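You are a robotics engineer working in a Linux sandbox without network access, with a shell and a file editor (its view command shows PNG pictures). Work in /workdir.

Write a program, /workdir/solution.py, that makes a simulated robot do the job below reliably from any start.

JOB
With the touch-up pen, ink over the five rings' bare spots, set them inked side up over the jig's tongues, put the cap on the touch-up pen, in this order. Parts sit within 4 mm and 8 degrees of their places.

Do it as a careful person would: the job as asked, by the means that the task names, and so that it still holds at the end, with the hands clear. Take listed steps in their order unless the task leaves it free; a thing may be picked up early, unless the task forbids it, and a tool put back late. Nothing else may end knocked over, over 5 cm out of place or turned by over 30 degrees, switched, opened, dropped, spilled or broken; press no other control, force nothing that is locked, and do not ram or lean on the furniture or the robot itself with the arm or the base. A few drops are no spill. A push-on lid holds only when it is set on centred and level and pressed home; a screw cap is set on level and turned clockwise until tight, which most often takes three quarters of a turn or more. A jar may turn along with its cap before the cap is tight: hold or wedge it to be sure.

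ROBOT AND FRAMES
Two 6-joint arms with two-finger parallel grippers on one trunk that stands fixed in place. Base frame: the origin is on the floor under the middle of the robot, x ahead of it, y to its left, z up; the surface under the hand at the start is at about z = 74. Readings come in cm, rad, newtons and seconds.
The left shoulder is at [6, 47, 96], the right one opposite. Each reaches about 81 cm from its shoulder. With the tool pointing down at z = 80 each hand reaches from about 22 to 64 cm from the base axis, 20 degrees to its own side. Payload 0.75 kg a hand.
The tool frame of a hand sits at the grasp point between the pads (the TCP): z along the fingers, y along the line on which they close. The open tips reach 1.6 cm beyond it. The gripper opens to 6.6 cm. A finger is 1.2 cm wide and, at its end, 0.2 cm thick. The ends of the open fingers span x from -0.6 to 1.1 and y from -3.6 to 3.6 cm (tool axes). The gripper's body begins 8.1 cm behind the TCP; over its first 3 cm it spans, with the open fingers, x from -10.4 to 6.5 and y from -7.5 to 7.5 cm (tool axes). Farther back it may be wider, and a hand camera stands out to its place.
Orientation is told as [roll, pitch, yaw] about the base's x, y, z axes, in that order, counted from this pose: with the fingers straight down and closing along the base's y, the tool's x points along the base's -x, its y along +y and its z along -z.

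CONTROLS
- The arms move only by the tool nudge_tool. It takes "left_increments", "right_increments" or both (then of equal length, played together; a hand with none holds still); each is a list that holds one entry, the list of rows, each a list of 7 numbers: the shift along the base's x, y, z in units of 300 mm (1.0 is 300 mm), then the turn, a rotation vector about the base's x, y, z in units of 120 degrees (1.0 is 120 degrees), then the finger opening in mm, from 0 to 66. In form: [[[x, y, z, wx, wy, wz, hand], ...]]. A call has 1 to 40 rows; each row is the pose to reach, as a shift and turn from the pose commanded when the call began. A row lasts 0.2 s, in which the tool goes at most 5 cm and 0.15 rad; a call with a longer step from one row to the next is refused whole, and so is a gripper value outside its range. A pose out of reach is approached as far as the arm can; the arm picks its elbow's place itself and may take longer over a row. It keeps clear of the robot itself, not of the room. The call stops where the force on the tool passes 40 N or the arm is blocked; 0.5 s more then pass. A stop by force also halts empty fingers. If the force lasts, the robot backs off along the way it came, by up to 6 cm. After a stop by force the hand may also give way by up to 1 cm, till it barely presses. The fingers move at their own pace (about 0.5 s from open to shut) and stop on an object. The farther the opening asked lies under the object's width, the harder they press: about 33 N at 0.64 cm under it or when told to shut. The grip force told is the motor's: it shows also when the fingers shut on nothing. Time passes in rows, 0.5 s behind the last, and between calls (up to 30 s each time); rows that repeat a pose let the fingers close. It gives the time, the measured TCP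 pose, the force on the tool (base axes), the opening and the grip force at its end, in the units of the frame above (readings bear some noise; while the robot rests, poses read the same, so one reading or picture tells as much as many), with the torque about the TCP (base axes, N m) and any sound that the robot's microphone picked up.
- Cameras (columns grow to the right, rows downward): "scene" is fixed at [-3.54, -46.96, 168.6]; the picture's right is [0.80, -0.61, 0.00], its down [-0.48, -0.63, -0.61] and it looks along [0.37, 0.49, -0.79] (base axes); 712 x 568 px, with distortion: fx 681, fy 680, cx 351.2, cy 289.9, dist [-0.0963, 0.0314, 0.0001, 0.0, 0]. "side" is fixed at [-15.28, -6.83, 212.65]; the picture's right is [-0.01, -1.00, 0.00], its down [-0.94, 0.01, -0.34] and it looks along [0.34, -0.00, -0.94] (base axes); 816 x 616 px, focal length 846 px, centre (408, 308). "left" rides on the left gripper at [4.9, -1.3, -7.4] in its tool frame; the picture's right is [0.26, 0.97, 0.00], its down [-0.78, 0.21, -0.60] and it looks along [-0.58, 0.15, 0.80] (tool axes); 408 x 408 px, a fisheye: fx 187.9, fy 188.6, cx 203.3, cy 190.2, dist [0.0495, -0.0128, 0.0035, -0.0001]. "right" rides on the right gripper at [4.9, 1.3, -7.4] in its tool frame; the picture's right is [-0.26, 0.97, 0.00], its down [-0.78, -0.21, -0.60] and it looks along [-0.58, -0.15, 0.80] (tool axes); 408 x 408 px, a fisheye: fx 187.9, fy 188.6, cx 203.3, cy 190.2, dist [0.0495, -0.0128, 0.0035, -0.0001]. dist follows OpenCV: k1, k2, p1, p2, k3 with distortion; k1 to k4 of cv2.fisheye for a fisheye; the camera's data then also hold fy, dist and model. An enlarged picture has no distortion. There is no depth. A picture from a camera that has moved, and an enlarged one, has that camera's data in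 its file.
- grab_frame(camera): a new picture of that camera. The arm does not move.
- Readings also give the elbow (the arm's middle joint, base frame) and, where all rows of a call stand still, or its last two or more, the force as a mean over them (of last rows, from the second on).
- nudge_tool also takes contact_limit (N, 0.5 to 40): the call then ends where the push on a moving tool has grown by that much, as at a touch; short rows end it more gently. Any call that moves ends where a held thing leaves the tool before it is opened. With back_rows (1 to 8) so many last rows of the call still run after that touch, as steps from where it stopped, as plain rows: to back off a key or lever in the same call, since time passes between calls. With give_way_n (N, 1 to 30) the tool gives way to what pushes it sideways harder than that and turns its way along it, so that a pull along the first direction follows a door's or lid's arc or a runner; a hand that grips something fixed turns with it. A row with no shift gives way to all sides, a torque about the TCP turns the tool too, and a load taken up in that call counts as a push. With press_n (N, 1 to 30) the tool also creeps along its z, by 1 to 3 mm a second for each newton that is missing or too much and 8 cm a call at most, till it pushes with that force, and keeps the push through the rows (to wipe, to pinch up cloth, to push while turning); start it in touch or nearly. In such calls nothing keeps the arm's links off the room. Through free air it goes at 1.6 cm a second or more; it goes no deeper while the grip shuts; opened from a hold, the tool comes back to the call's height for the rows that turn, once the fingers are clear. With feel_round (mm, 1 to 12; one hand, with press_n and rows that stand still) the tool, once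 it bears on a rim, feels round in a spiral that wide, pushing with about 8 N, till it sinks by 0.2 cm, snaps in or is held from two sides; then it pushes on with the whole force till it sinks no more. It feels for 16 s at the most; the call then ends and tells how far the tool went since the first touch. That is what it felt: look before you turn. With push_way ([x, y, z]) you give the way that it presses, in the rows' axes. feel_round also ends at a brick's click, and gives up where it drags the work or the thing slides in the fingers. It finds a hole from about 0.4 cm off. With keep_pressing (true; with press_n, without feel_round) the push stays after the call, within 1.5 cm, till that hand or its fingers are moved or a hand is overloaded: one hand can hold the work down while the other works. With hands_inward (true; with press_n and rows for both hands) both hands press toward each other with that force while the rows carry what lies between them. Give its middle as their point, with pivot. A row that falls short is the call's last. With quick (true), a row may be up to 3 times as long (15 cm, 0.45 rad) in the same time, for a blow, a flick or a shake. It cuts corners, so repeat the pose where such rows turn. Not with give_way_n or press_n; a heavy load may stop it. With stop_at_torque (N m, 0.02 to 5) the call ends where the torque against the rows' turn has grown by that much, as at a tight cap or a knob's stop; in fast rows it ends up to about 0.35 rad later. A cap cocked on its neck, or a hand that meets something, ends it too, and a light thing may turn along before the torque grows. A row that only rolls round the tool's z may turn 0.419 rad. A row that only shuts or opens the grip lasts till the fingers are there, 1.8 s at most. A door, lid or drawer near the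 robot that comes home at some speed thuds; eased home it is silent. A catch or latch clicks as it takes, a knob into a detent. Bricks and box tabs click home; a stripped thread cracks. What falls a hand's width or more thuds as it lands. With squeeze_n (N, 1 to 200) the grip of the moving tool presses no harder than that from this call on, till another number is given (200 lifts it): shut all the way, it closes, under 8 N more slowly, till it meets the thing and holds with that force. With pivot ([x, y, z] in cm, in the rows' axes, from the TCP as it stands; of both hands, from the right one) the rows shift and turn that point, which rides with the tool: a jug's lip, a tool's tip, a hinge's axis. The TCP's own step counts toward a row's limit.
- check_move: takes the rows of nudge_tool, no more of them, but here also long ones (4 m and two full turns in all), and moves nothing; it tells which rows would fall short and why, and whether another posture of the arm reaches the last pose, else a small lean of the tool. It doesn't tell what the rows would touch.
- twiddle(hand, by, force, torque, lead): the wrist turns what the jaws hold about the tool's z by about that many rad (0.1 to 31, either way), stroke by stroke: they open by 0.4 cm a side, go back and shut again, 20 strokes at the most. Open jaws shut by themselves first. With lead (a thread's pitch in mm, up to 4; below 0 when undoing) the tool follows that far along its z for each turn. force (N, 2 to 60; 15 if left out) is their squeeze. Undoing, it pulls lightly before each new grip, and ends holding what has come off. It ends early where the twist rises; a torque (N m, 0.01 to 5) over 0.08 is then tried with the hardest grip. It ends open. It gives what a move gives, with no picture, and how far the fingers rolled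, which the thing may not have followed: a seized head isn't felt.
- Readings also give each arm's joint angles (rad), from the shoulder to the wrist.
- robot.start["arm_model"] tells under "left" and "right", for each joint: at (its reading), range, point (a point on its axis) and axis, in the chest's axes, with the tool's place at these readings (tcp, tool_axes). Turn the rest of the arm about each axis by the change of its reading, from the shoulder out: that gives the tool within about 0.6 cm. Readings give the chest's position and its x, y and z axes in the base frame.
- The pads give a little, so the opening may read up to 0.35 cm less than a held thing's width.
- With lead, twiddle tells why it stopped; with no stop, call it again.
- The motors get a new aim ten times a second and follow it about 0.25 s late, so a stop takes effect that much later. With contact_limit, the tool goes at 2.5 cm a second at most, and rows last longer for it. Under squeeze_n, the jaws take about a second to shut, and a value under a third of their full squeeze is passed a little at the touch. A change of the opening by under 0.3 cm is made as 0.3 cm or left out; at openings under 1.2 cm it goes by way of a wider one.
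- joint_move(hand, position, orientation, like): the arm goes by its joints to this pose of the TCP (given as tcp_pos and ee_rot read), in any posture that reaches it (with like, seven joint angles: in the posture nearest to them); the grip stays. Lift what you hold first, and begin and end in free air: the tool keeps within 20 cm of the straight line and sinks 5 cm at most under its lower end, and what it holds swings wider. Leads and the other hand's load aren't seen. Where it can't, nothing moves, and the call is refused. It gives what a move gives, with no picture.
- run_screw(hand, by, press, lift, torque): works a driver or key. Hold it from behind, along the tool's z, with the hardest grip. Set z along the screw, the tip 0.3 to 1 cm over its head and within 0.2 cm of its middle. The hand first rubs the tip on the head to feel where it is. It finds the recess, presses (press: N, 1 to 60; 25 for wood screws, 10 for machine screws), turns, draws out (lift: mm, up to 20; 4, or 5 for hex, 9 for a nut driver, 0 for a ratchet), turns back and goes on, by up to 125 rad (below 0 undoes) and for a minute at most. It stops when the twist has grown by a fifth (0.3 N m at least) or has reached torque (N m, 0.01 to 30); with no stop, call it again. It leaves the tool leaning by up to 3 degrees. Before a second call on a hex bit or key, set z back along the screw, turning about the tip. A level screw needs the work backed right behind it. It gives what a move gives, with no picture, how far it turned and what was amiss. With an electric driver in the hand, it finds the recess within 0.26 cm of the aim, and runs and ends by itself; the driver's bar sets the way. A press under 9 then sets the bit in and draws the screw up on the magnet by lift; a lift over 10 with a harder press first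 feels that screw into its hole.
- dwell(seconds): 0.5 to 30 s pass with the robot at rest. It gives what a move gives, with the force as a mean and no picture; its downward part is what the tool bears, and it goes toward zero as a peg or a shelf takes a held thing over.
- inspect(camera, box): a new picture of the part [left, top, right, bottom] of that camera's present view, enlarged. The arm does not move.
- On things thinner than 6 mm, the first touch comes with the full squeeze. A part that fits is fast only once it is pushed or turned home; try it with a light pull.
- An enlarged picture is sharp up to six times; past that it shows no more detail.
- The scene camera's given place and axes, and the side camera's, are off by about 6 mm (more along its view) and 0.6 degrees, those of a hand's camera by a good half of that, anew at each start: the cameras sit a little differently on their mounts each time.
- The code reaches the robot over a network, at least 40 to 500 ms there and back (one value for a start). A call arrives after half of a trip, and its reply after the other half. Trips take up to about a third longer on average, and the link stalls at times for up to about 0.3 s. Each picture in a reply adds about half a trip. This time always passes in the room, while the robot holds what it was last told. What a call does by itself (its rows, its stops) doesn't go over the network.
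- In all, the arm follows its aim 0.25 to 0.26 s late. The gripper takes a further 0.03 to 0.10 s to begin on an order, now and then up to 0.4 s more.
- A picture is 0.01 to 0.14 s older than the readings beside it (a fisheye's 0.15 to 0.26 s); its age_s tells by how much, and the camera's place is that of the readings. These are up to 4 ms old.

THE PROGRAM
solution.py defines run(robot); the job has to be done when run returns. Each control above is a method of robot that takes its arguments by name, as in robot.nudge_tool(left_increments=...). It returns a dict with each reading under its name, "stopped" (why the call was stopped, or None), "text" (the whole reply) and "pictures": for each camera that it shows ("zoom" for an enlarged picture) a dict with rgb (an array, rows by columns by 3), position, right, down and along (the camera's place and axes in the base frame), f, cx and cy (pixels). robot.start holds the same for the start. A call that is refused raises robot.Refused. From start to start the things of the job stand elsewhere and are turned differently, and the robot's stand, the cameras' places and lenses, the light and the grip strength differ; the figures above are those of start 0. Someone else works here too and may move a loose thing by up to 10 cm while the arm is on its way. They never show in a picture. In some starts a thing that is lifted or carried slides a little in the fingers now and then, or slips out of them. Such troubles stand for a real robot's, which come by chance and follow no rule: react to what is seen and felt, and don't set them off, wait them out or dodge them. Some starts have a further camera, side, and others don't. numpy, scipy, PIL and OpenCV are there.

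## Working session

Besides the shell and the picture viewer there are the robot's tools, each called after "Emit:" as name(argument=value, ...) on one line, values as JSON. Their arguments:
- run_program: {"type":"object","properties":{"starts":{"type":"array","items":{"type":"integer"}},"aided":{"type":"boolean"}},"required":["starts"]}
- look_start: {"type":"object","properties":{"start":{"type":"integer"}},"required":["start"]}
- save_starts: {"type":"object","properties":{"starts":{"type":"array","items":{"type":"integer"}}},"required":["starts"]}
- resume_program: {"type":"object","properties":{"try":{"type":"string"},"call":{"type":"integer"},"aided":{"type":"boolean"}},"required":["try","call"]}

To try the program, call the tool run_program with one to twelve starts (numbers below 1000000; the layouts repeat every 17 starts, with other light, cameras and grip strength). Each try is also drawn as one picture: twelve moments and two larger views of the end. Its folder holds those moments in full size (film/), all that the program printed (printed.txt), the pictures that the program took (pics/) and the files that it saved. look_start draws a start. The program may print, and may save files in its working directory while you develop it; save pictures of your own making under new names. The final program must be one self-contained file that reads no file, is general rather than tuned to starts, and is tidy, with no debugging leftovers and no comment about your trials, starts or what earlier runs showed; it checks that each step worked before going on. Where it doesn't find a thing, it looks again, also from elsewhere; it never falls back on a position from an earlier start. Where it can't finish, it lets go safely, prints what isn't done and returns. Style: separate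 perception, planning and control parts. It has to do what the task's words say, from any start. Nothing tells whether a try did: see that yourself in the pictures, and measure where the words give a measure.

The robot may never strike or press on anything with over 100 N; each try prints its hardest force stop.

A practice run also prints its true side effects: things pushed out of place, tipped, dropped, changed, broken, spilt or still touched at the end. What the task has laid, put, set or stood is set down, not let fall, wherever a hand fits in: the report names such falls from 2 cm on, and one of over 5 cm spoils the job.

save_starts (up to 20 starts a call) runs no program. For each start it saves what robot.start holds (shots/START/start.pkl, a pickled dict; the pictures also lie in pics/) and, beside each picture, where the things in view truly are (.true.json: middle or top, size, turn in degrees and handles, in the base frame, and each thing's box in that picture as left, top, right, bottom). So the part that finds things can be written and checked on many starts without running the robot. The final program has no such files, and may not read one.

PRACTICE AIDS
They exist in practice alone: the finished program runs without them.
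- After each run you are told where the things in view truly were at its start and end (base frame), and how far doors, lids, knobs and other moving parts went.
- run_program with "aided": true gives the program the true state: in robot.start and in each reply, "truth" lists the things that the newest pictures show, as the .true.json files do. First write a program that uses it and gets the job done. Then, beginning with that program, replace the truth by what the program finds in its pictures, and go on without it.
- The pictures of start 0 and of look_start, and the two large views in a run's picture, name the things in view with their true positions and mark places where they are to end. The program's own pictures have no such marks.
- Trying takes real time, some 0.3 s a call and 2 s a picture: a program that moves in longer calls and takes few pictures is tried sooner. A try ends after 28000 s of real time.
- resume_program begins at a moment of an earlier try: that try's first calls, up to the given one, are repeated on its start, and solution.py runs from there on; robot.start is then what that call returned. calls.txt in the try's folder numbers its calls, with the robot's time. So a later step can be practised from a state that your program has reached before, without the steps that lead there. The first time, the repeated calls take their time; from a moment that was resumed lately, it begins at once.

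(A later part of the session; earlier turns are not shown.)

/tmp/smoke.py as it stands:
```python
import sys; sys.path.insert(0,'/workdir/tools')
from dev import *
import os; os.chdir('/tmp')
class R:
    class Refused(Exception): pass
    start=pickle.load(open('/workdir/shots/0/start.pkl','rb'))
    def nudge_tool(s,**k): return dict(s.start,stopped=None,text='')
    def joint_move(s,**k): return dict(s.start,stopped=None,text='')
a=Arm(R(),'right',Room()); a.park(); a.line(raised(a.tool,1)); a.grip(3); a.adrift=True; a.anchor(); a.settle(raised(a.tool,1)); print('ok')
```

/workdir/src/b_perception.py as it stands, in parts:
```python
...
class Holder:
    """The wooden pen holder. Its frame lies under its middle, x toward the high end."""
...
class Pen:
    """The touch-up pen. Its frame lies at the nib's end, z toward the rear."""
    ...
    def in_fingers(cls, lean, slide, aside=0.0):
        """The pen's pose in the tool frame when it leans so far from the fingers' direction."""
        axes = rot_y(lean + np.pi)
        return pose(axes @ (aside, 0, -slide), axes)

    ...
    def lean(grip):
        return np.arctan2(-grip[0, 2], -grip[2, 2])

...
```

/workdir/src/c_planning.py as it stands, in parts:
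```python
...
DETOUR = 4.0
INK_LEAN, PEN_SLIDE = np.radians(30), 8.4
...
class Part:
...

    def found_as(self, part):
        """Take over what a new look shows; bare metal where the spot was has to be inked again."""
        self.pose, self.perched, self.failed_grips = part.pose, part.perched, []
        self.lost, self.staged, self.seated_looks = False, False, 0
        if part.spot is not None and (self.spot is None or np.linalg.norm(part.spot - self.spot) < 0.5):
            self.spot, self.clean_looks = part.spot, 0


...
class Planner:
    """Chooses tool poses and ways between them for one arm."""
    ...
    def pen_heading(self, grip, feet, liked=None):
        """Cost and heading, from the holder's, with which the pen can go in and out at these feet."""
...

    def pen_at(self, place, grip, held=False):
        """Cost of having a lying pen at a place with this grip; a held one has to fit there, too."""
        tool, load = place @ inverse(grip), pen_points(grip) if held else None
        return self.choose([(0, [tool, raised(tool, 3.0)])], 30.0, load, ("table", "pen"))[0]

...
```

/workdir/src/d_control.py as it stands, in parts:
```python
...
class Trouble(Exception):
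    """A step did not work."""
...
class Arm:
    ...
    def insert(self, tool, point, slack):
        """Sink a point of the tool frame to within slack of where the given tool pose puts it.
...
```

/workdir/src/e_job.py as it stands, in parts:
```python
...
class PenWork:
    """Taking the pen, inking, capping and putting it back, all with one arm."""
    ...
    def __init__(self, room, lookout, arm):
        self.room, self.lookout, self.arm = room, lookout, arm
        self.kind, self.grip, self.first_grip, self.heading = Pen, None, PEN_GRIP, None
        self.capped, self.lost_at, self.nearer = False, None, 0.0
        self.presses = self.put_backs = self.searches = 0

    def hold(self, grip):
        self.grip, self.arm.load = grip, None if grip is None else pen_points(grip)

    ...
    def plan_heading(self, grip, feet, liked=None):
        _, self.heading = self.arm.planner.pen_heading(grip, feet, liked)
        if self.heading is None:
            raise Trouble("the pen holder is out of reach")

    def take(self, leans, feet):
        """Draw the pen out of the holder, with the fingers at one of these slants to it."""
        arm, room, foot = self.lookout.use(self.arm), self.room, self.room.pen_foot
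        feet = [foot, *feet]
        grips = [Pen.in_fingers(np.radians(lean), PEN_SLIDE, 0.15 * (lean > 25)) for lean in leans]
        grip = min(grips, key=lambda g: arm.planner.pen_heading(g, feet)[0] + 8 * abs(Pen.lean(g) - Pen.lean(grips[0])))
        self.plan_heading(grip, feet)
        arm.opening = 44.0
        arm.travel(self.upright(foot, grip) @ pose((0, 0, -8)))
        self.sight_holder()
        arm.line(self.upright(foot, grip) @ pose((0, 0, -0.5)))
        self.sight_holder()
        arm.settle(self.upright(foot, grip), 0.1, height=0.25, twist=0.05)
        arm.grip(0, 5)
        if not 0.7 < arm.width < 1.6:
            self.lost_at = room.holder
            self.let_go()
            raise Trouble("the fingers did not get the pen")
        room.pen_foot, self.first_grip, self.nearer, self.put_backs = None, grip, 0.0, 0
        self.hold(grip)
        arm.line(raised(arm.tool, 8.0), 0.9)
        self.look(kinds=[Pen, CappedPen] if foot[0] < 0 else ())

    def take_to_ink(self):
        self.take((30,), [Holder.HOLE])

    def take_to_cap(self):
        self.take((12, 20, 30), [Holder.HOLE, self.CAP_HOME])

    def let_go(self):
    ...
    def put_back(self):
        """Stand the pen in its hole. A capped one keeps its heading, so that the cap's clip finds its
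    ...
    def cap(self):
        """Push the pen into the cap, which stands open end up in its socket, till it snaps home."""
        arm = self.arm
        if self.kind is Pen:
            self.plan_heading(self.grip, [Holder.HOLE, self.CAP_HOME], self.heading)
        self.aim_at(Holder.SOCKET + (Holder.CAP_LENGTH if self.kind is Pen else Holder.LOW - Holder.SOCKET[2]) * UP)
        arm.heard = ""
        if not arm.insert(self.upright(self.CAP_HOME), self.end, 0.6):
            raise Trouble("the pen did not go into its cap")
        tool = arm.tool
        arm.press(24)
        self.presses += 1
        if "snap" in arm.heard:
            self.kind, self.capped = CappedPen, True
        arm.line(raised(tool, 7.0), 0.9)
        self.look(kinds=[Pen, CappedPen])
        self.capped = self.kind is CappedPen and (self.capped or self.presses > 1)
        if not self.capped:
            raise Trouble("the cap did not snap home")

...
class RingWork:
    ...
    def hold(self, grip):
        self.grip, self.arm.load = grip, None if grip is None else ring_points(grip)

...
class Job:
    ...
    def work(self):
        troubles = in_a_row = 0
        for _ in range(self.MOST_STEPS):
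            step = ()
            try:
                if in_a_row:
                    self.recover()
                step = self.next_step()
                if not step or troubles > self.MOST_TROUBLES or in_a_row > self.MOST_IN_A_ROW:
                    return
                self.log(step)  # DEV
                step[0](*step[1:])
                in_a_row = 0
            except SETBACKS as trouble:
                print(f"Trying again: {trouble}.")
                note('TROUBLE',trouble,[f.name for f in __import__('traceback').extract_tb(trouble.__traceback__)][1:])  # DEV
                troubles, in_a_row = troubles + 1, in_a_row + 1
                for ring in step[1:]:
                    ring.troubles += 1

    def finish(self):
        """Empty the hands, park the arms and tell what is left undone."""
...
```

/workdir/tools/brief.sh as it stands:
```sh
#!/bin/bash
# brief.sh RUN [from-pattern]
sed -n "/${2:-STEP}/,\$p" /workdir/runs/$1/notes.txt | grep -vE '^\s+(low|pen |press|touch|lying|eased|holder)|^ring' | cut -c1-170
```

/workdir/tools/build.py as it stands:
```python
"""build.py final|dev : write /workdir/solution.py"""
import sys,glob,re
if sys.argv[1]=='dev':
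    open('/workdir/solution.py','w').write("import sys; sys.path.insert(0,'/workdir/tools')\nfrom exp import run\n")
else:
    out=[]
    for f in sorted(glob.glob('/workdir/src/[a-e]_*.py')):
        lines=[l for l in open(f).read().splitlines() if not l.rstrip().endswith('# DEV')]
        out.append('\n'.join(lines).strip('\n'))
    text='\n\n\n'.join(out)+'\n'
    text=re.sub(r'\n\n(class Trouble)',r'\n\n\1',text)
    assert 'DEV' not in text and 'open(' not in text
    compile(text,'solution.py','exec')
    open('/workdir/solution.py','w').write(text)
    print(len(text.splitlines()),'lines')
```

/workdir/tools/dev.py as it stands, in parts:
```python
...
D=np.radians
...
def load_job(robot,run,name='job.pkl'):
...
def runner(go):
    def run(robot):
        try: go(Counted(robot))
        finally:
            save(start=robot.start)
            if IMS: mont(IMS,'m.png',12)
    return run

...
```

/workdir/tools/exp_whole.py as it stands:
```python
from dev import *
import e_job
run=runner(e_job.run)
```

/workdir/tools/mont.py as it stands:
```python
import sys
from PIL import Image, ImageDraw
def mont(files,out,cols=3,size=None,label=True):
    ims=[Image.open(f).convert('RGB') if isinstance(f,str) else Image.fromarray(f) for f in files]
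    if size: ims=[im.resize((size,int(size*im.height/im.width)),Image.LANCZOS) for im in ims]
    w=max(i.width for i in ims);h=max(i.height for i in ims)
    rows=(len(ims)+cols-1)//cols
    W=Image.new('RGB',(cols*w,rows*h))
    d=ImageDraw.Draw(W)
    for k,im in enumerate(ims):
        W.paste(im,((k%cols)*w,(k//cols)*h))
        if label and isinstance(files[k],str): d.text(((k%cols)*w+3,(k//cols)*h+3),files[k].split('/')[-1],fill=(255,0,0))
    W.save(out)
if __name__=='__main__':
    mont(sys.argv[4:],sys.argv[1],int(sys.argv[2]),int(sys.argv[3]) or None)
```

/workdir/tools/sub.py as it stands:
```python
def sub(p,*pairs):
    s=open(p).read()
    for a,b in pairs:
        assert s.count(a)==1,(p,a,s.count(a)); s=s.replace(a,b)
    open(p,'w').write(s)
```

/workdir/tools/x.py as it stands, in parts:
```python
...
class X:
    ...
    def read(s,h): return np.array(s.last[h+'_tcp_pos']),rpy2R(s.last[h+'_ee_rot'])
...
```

```bash
cd /workdir; cat runs/05[6789]_*/printed.txt runs/06[456]_*/printed.txt | sort | uniq -c | sort -rn | cut -c1-170; python - <<'E'
import sys; sys.path.insert(0,'tools')
from sub import sub
sub('src/c_planning.py',('''    def pen_at(self, place, grip, held=False):
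''','''    def pen_grip(self, leans, feet):
        """A grip that suits these feet even if the pen sits a little otherwise in it; early leans are preferred."""
        def grip(degrees):
            return Pen.in_fingers(np.radians(degrees), PEN_SLIDE, 0.15 * (degrees > 25))

        def cost(degrees):
            costs = [self.pen_heading(grip(degrees + off), feet)[0] for off in (0, -6, 6)]
            return costs[0] + min(max(costs), 2 * DETOUR) + abs(degrees - leans[0]) / 4

        return grip(min(leans, key=cost))

    def pen_at(self, place, grip, held=False):
'''))
sub('src/e_job.py',('''        grips = [Pen.in_fingers(np.radians(lean), PEN_SLIDE, 0.15 * (lean > 25)) for lean in leans]
        grip = min(grips, key=lambda g: arm.planner.pen_heading(g, feet)[0] + 8 * abs(Pen.lean(g) - Pen.lean(grips[0])))
''','''        grip = arm.planner.pen_grip(leans, feet)
'''),
('''        self.take((30,), [Holder.HOLE])
''','''        self.take((30, 38), [Holder.HOLE])
'''),
('''        self.take((12, 20, 30), [Holder.HOLE, self.CAP_HOME])
''','''        self.take(self.capping_leans, [Holder.HOLE, self.CAP_HOME])
'''),
('''        self.presses = self.put_backs = self.searches = 0
''','''        self.presses = self.put_backs = self.searches = 0
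        self.capping_leans = (12, 18, 24, 30, 38)
'''),
('''        arm = self.arm
        if self.kind is Pen:
            self.plan_heading(self.grip, [Holder.HOLE, self.CAP_HOME], self.heading)
''','''        arm, feet = self.arm, [Holder.HOLE, self.CAP_HOME]
        if self.kind is Pen:
            if arm.planner.pen_heading(self.grip, feet, self.heading)[1] is None:
                self.capping_leans = self.capping_leans[1:] or self.capping_leans
                self.put_back()
                raise Trouble("the pen did not reach its cap with that grip")
            self.plan_heading(self.grip, feet, self.heading)
'''),
('''                for ring in step[1:]:
                    ring.troubles += 1
''','''                for ring in step[1:]:
                    ring.note_trouble()
'''))
sub('src/c_planning.py',('''    def found_as(self, part):
''','''    def note_trouble(self):
        """Count a setback; a bare ring that keeps giving trouble is laid elsewhere."""
        self.troubles += 1
        if self.troubles % 4 == 0:
            self.staged, self.awkward = False, True

    def found_as(self, part):
'''))
E
python /tmp/smoke.py; cat tools/exp_turn.py | head -30; grep -E "STEP take_to_cap" runs/065_start115/notes.txt runs/057_start13/notes.txt
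```

```text
     40 Done.
     14 Trying again: a ring did not go down over its tongue.
     13 Trying again: the pen holder is out of reach.
      6 Trying again: a ring is not where it was.
      3 Trying again: a ring does not rest on its seat.
      2 Trying again: the right arm was stopped: stopped in row 5 (right hand): the held thing left the tool; the commanded pose is now the measured one.
      2 Trying again: the pen does not reach a ring.
      2 Trying again: the pen did not go into its hole.
      1 Trying again: the right arm fell short of a pose.
      1 Trying again: the left arm was stopped: stopped in row 6 (left hand): the held thing left the tool; the commanded pose is now the measured one.
      1 Trying again: the left arm was stopped: stopped in row 5 (left hand): the held thing left the tool; the commanded pose is now the measured one.
      1 Trying again: a spot stays bare.
      1 Not done: the pen not capped.
ok
from dev import *
def tilt(job,ring):
    ts=[e for e in LOG if e['truth']][-1]['truth']
    t=min([t for t in ts if t['name']=='coated ring'],key=lambda t:np.linalg.norm(t['centre'][:2]-ring.pose[:2,3]))
    return t.get('tilt'),np.round(t['centre'],1)
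def mend(job,ring):
    for _ in range(24):
        try:
            if job.hands.grip is None and not any(r.lost or r.perched or r.tumbled or r.upside_down for r in job.room.rings): return True
            step=job.next_step(); job.log(step); step[0](*step[1:])
            if step[0].__name__=='check_face': note('FACE down',ring.upside_down,'truth',tilt(job,ring))
        except SETBACKS as e:
            note('TROUBLE',repr(e),[f.name for f in traceback.extract_tb(e.__traceback__)][1:]); job.recover()
def go(robot):
    run_,n,count=open('/workdir/tools/run.txt').read().split()
    job=load_job(robot,run_,f'job{n}.pkl')
    job.lookout.all_faces=1
    for ring in job.room.rings[:int(count)]:
        ring.upside_down=True; ring.turns=-1
        note('MENDED',mend(job,ring))
run=runner(go)
runs/065_start115/notes.txt:STEP take_to_cap t 812.1 look 141 call 698
runs/057_start13/notes.txt:STEP take_to_cap t 874.0 look 134 call 769
```

```bash
cd /workdir; cat > tools/exp.py <<'E'
from dev import *
def go(robot):
    run_,n,mode=open('/workdir/tools/run.txt').read().split()
    job=load_job(robot,run_,f'job{n}.pkl')
    job.pen.capping_leans=(12,18,24,30,38)
    if mode=='retake':
        real=Planner.pen_grip
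        def once(self,leans,feet):
            Planner.pen_grip=real
            return Pen.in_fingers(D(12),PEN_SLIDE)
        Planner.pen_grip=once
        take=PenWork.take
        def take2(self,*a):
            take(self,*a); PenWork.take=take
            if Pen.lean(self.grip)>D(9): self.hold(Pen.in_fingers(D(9),PEN_SLIDE))
        PenWork.take=take2
    elif mode!='plain': job.pen.capping_leans=(int(mode),)
    try: job.work()
    finally: job.finish()
run=runner(go)
E
echo "065_start115 698 retake" > tools/run.txt; python tools/build.py dev
```

```text
(no output)
```

Emit:
resume_program(try="065_start115", call=698, aided=true)

```text
start 115: the program ran to its end; ended at 1003 s after 198 calls; force stops 0; side effects: none; picture: runs/067_start115/film.png
truly, at the start (base frame, cm): touch-up pen middle [49.4, -8.2, 81.7], turned -73.0 degrees; drying jig middle [53.4, 24.0, 75.5], turned -90.0 degrees; coated ring middle [44.0, 36.9, 74.2], turned 70.0 degrees; coated ring middle [42.5, 8.8, 74.2], turned -10.0 degrees; coated ring middle [45.6, 16.4, 74.2], turned -68.0 degrees; coated ring middle [33.1, 15.0, 74.2], turned 106.0 degrees; coated ring middle [33.9, 1.4, 74.2], turned -49.0 degrees; pen cap middle [47.7, -2.2, 76.5], turned -73.0 degrees; pen holder middle [48.6, -5.0, 77.3], turned -73.0 degrees
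truly, at the end (base frame, cm): touch-up pen middle [49.3, -8.2, 82.6], turned -92.0 degrees; drying jig middle [53.4, 24.0, 75.5], turned -90.0 degrees; coated ring middle [53.6, 39.2, 76.0], turned -90.0 degrees; coated ring middle [53.7, 31.6, 76.0], turned -90.0 degrees; coated ring middle [53.6, 24.0, 76.0], turned -90.0 degrees; coated ring middle [53.7, 16.4, 76.0], turned -90.0 degrees; coated ring middle [53.6, 8.8, 76.0], turned -90.0 degrees; tray left front ear middle [38.5, -62.2, 74.1], turned to 0.0 degrees (shut 90.0, open 0.0); ring bundle middle [49.7, -44.0, 76.1], turned -75.0 degrees; tray left inner wall middle [47.6, -56.7, 74.1], turned to 0.0 degrees (shut 90.0, open 0.0); tray left wall top middle [47.6, -59.5, 74.1], turned to 0.0 degrees (shut 90.0, open 0.0); tray left outer wall middle [47.6, -62.3, 74.1], turned to 0.0 degrees (shut 90.0, open 0.0); tray front wall middle [38.4, -75.0, 74.1], turned to 0.0 degrees (shut 90.0, open 0.0); tray left back ear middle [56.7, -62.2, 74.1], turned to 0.0 degrees (shut 90.0, open 0.0); tray middle [47.6, -75.0, 74.1], turned -90.0 degrees
truly, parts that move: tray left front ear turns from 90 (shut) to 0 (open) degrees: 0 at the start, 0 to 0 on the way, 0 at the end; tray left inner wall turns from 90 (shut) to 0 (open) degrees: 0 at the start, 0 to 0 on the way, 0 at the end; tray left outer wall turns from 90 (shut) to 0 (open) degrees: 0 at the start, 0 to 0 on the way, 0 at the end; tray front wall turns from 90 (shut) to 0 (open) degrees: 0 at the start, 0 to 0 on the way, 0 at the end; tray left back ear turns from 90 (shut) to 0 (open) degrees: 0 at the start, 0 to 0 on the way, 0 at the end; tray left wall top turns from 90 (shut) to 0 (open) degrees: 0 at the start, 0 to 0 on the way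, 0 at the end
Trying again: the pen did not reach its cap with that grip.
Done.
```

```bash
cd /workdir; bash tools/brief.sh 067_start115 | head -30; grep -E '^  pen ' runs/067_start115/notes.txt | awk '{printf "%s ",$4}'; echo "057_start13 769 plain" > tools/run.txt
```

```text
STEP take_to_cap t None look 0 call 0
STEP cap t 832.5 look 3 call 9
  put_back foot [3.  0.  0.6] [0. 0. 0.]
  peck [ 0.3  0.2 22.9] [-0.4 -1.4  5.1]
    rub [ 0.3  0.2 22.9] [0.8 0.6 6.8]
    rub [-0.7 -0.1 22.8] [-1.2 -0.6  5.9]
    rub [-2.  -0.8 23.1] [-0.2  0.5  7.1]
    rub [-2.3 -1.2 23. ] [-2.3 -1.5  4.7]
    rub [-0.9 -0.9 23.2] [-2.3 -3.   4.5]
    rub [ 0.3  0.2 19.6] [ 0.  -0.1  1. ]
  peck [ 0.1  0.5 -3.2] [1.  0.4 1.7]
TROUBLE the pen did not reach its cap with that grip ['cap']
STEP take_to_cap t 893.2 look 9 call 81
STEP cap t 906.4 look 12 call 92
  peck [0.8 0.9 2.3] [1.7 1.4 8. ]
STEP put_back t 947.0 look 17 call 137
  put_back foot [3.  0.  1.6] [0. 0. 0.]
  peck [ 0.2  0.4 -1.3] [-0.3 -0.2  5.9]
11.3 11.9 12.2 13.9 13.6 13.7 15.5 15.6 15.6 
```

Emit:
resume_program(try="057_start13", call=769, aided=true)

```text
start 13: the program ran to its end; ended at 1005 s after 127 calls; force stops 0; side effects: none; picture: runs/068_start13/film.png
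truly, at the start (base frame, cm): touch-up pen middle [49.4, -8.2, 81.7], turned -73.0 degrees; drying jig middle [53.4, 24.0, 75.5], turned -90.0 degrees; coated ring middle [44.0, 36.9, 74.2], turned 70.0 degrees; coated ring middle [42.5, 8.8, 74.2], turned -10.0 degrees; coated ring middle [45.6, 16.4, 74.2], turned -68.0 degrees; coated ring middle [33.1, 15.0, 74.2], turned 106.0 degrees; coated ring middle [33.9, 1.4, 74.2], turned -49.0 degrees; pen holder middle [48.6, -5.0, 77.3], turned -73.0 degrees; pen cap middle [47.7, -2.2, 76.5], turned -73.0 degrees; ring bundle middle [49.6, -44.0, 76.1], turned -75.0 degrees
truly, at the end (base frame, cm): touch-up pen middle [49.0, -8.3, 82.6], turned -87.0 degrees; drying jig middle [53.4, 24.0, 75.5], turned -90.0 degrees; coated ring middle [53.7, 39.2, 76.0], turned -91.0 degrees; coated ring middle [53.7, 31.6, 76.0], turned -90.0 degrees; coated ring middle [53.6, 24.0, 76.0], turned -90.0 degrees; coated ring middle [53.7, 16.4, 76.0], turned -90.0 degrees; coated ring middle [53.7, 8.8, 76.0], turned -90.0 degrees; tray left front ear middle [38.5, -62.2, 74.1], turned to 0.0 degrees (shut 90.0, open 0.0); ring bundle middle [49.6, -44.0, 76.1], turned -75.0 degrees; tray left inner wall middle [47.6, -56.7, 74.1], turned to 0.0 degrees (shut 90.0, open 0.0); tray left wall top middle [47.6, -59.5, 74.1], turned to 0.0 degrees (shut 90.0, open 0.0); tray left outer wall middle [47.6, -62.3, 74.1], turned to 0.0 degrees (shut 90.0, open 0.0); tray front wall middle [38.4, -75.0, 74.1], turned to 0.0 degrees (shut 90.0, open 0.0); tray left back ear middle [56.6, -62.2, 74.1], turned to 0.0 degrees (shut 90.0, open 0.0); tray middle [47.6, -75.0, 74.1], turned -90.0 degrees
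truly, parts that move: tray left front ear turns from 90 (shut) to 0 (open) degrees: 0 at the start, 0 to 0 on the way, 0 at the end; tray left inner wall turns from 90 (shut) to 0 (open) degrees: 0 at the start, 0 to 0 on the way, 0 at the end; tray left outer wall turns from 90 (shut) to 0 (open) degrees: 0 at the start, 0 to 0 on the way, 0 at the end; tray front wall turns from 90 (shut) to 0 (open) degrees: 0 at the start, 0 to 0 on the way, 0 at the end; tray left wall top turns from 90 (shut) to 0 (open) degrees: 0 at the start, 0 to 0 on the way, 0 at the end; tray left back ear turns from 90 (shut) to 0 (open) degrees: 0 at the start, 0 to 0 on the way, 0 at the end
Done.
```

```bash
cd /workdir; grep -E '^  pen ' runs/068_start13/notes.txt | awk '{printf "%s ",$4}'; echo "065_start115 698 24" > tools/run.txt
```

```text
18.8 18.5 18.5 20.5 20.5 20.5 
```

Emit:
resume_program(try="065_start115", call=698, aided=true)

```text
start 115: the program ran to its end; ended at 931 s after 117 calls; force stops 0; side effects: none; picture: runs/069_start115/film.png
truly, at the start (base frame, cm): touch-up pen middle [49.4, -8.2, 81.7], turned -73.0 degrees; drying jig middle [53.4, 24.0, 75.5], turned -90.0 degrees; coated ring middle [44.0, 36.9, 74.2], turned 70.0 degrees; coated ring middle [42.5, 8.8, 74.2], turned -10.0 degrees; coated ring middle [45.6, 16.4, 74.2], turned -68.0 degrees; coated ring middle [33.1, 15.0, 74.2], turned 106.0 degrees; coated ring middle [33.9, 1.4, 74.2], turned -49.0 degrees; pen cap middle [47.7, -2.2, 76.5], turned -73.0 degrees; pen holder middle [48.6, -5.0, 77.3], turned -73.0 degrees
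truly, at the end (base frame, cm): touch-up pen middle [49.3, -8.1, 82.6], turned -90.0 degrees; drying jig middle [53.4, 24.0, 75.5], turned -90.0 degrees; coated ring middle [53.6, 39.2, 76.0], turned -90.0 degrees; coated ring middle [53.7, 31.6, 76.0], turned -90.0 degrees; coated ring middle [53.6, 24.0, 76.0], turned -90.0 degrees; coated ring middle [53.7, 16.4, 76.0], turned -90.0 degrees; coated ring middle [53.6, 8.8, 76.0], turned -90.0 degrees; tray left front ear middle [38.5, -62.2, 74.1], turned to 0.0 degrees (shut 90.0, open 0.0); ring bundle middle [49.7, -44.0, 76.1], turned -75.0 degrees; tray left inner wall middle [47.6, -56.7, 74.1], turned to 0.0 degrees (shut 90.0, open 0.0); tray left wall top middle [47.6, -59.5, 74.1], turned to 0.0 degrees (shut 90.0, open 0.0); tray left outer wall middle [47.6, -62.3, 74.1], turned to 0.0 degrees (shut 90.0, open 0.0); tray front wall middle [38.4, -75.0, 74.1], turned to 0.0 degrees (shut 90.0, open 0.0); tray left back ear middle [56.7, -62.2, 74.1], turned to 0.0 degrees (shut 90.0, open 0.0); tray middle [47.6, -75.0, 74.1], turned -90.0 degrees
truly, parts that move: tray left front ear turns from 90 (shut) to 0 (open) degrees: 0 at the start, 0 to 0 on the way, 0 at the end; tray left inner wall turns from 90 (shut) to 0 (open) degrees: 0 at the start, 0 to 0 on the way, 0 at the end; tray left wall top turns from 90 (shut) to 0 (open) degrees: 0 at the start, 0 to 0 on the way, 0 at the end; tray left outer wall turns from 90 (shut) to 0 (open) degrees: 0 at the start, 0 to 0 on the way, 0 at the end; tray front wall turns from 90 (shut) to 0 (open) degrees: 0 at the start, 0 to 0 on the way, 0 at the end; tray left back ear turns from 90 (shut) to 0 (open) degrees: 0 at the start, 0 to 0 on the way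, 0 at the end
Done.
```

```bash
cd /workdir; grep -E '^  pen ' runs/069_start115/notes.txt | awk '{printf "%s ",$4}'; grep -h -B3 -A3 -E "fell short|stays bare" runs/05[6789]_*/notes.txt runs/06[45]_*/notes.txt | cut -c1-170; grep -l -E "fell short|stays bare" runs/05[6789]_*/printed.txt runs/06[456]_*/printed.txt
```

```text
23.7 23.7 23.4 25.7 25.7 25.8       low [-1.3  0.7  2.4] 4.9 [-0.2  0.1 -0.4]
  pen 0.92 lean 30.3 [-0.06  0.01  8.51] w 1.07
   touch [ 0.2  1.3 -0.3] F 4.9 nearer -0.04
TROUBLE a spot stays bare ['ink']
STEP ink 3 t 379.4 look 72 call 303
  pen 0.96 lean 29.6 [-0.02 -0.01  8.48] w 1.07
  pen 0.94 lean 29.5 [0.   0.   8.48] w 1.07
--
  plan 3 right 15 [31.82  4.06]
  lying 1.00 124 [-0.7 -0.7  1.2 -0.  -0.1  0. ]
  SHORT ["right hand out of reach, approached as far as the arm can: row 1 (row 1: the arm would meet the robot's body; short by 0.3 cm and 0.0 rad)"] 4 [ 1.08  0.73  1.5
TROUBLE the right arm fell short of a pose ['fetch', 'pick', 'line', 'glide', 'follow', 'send']
  anchored [-0.    0.04  0.01 -0.   -0.    0.  ]
STEP fetch 3 t 971.2 look 154 call 784
  plan 3 right 16 [31.82  4.06]
runs/059_start17/printed.txt
```

```bash
cd /workdir; cp tools/exp_whole.py tools/exp.py; python tools/build.py final; awk 'length>120' solution.py; cp solution.py /tmp/final_070.py; md5sum solution.py
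```

```text
2725 lines
d540508a757a8d7ad14f5b4c19e3a448  solution.py
```

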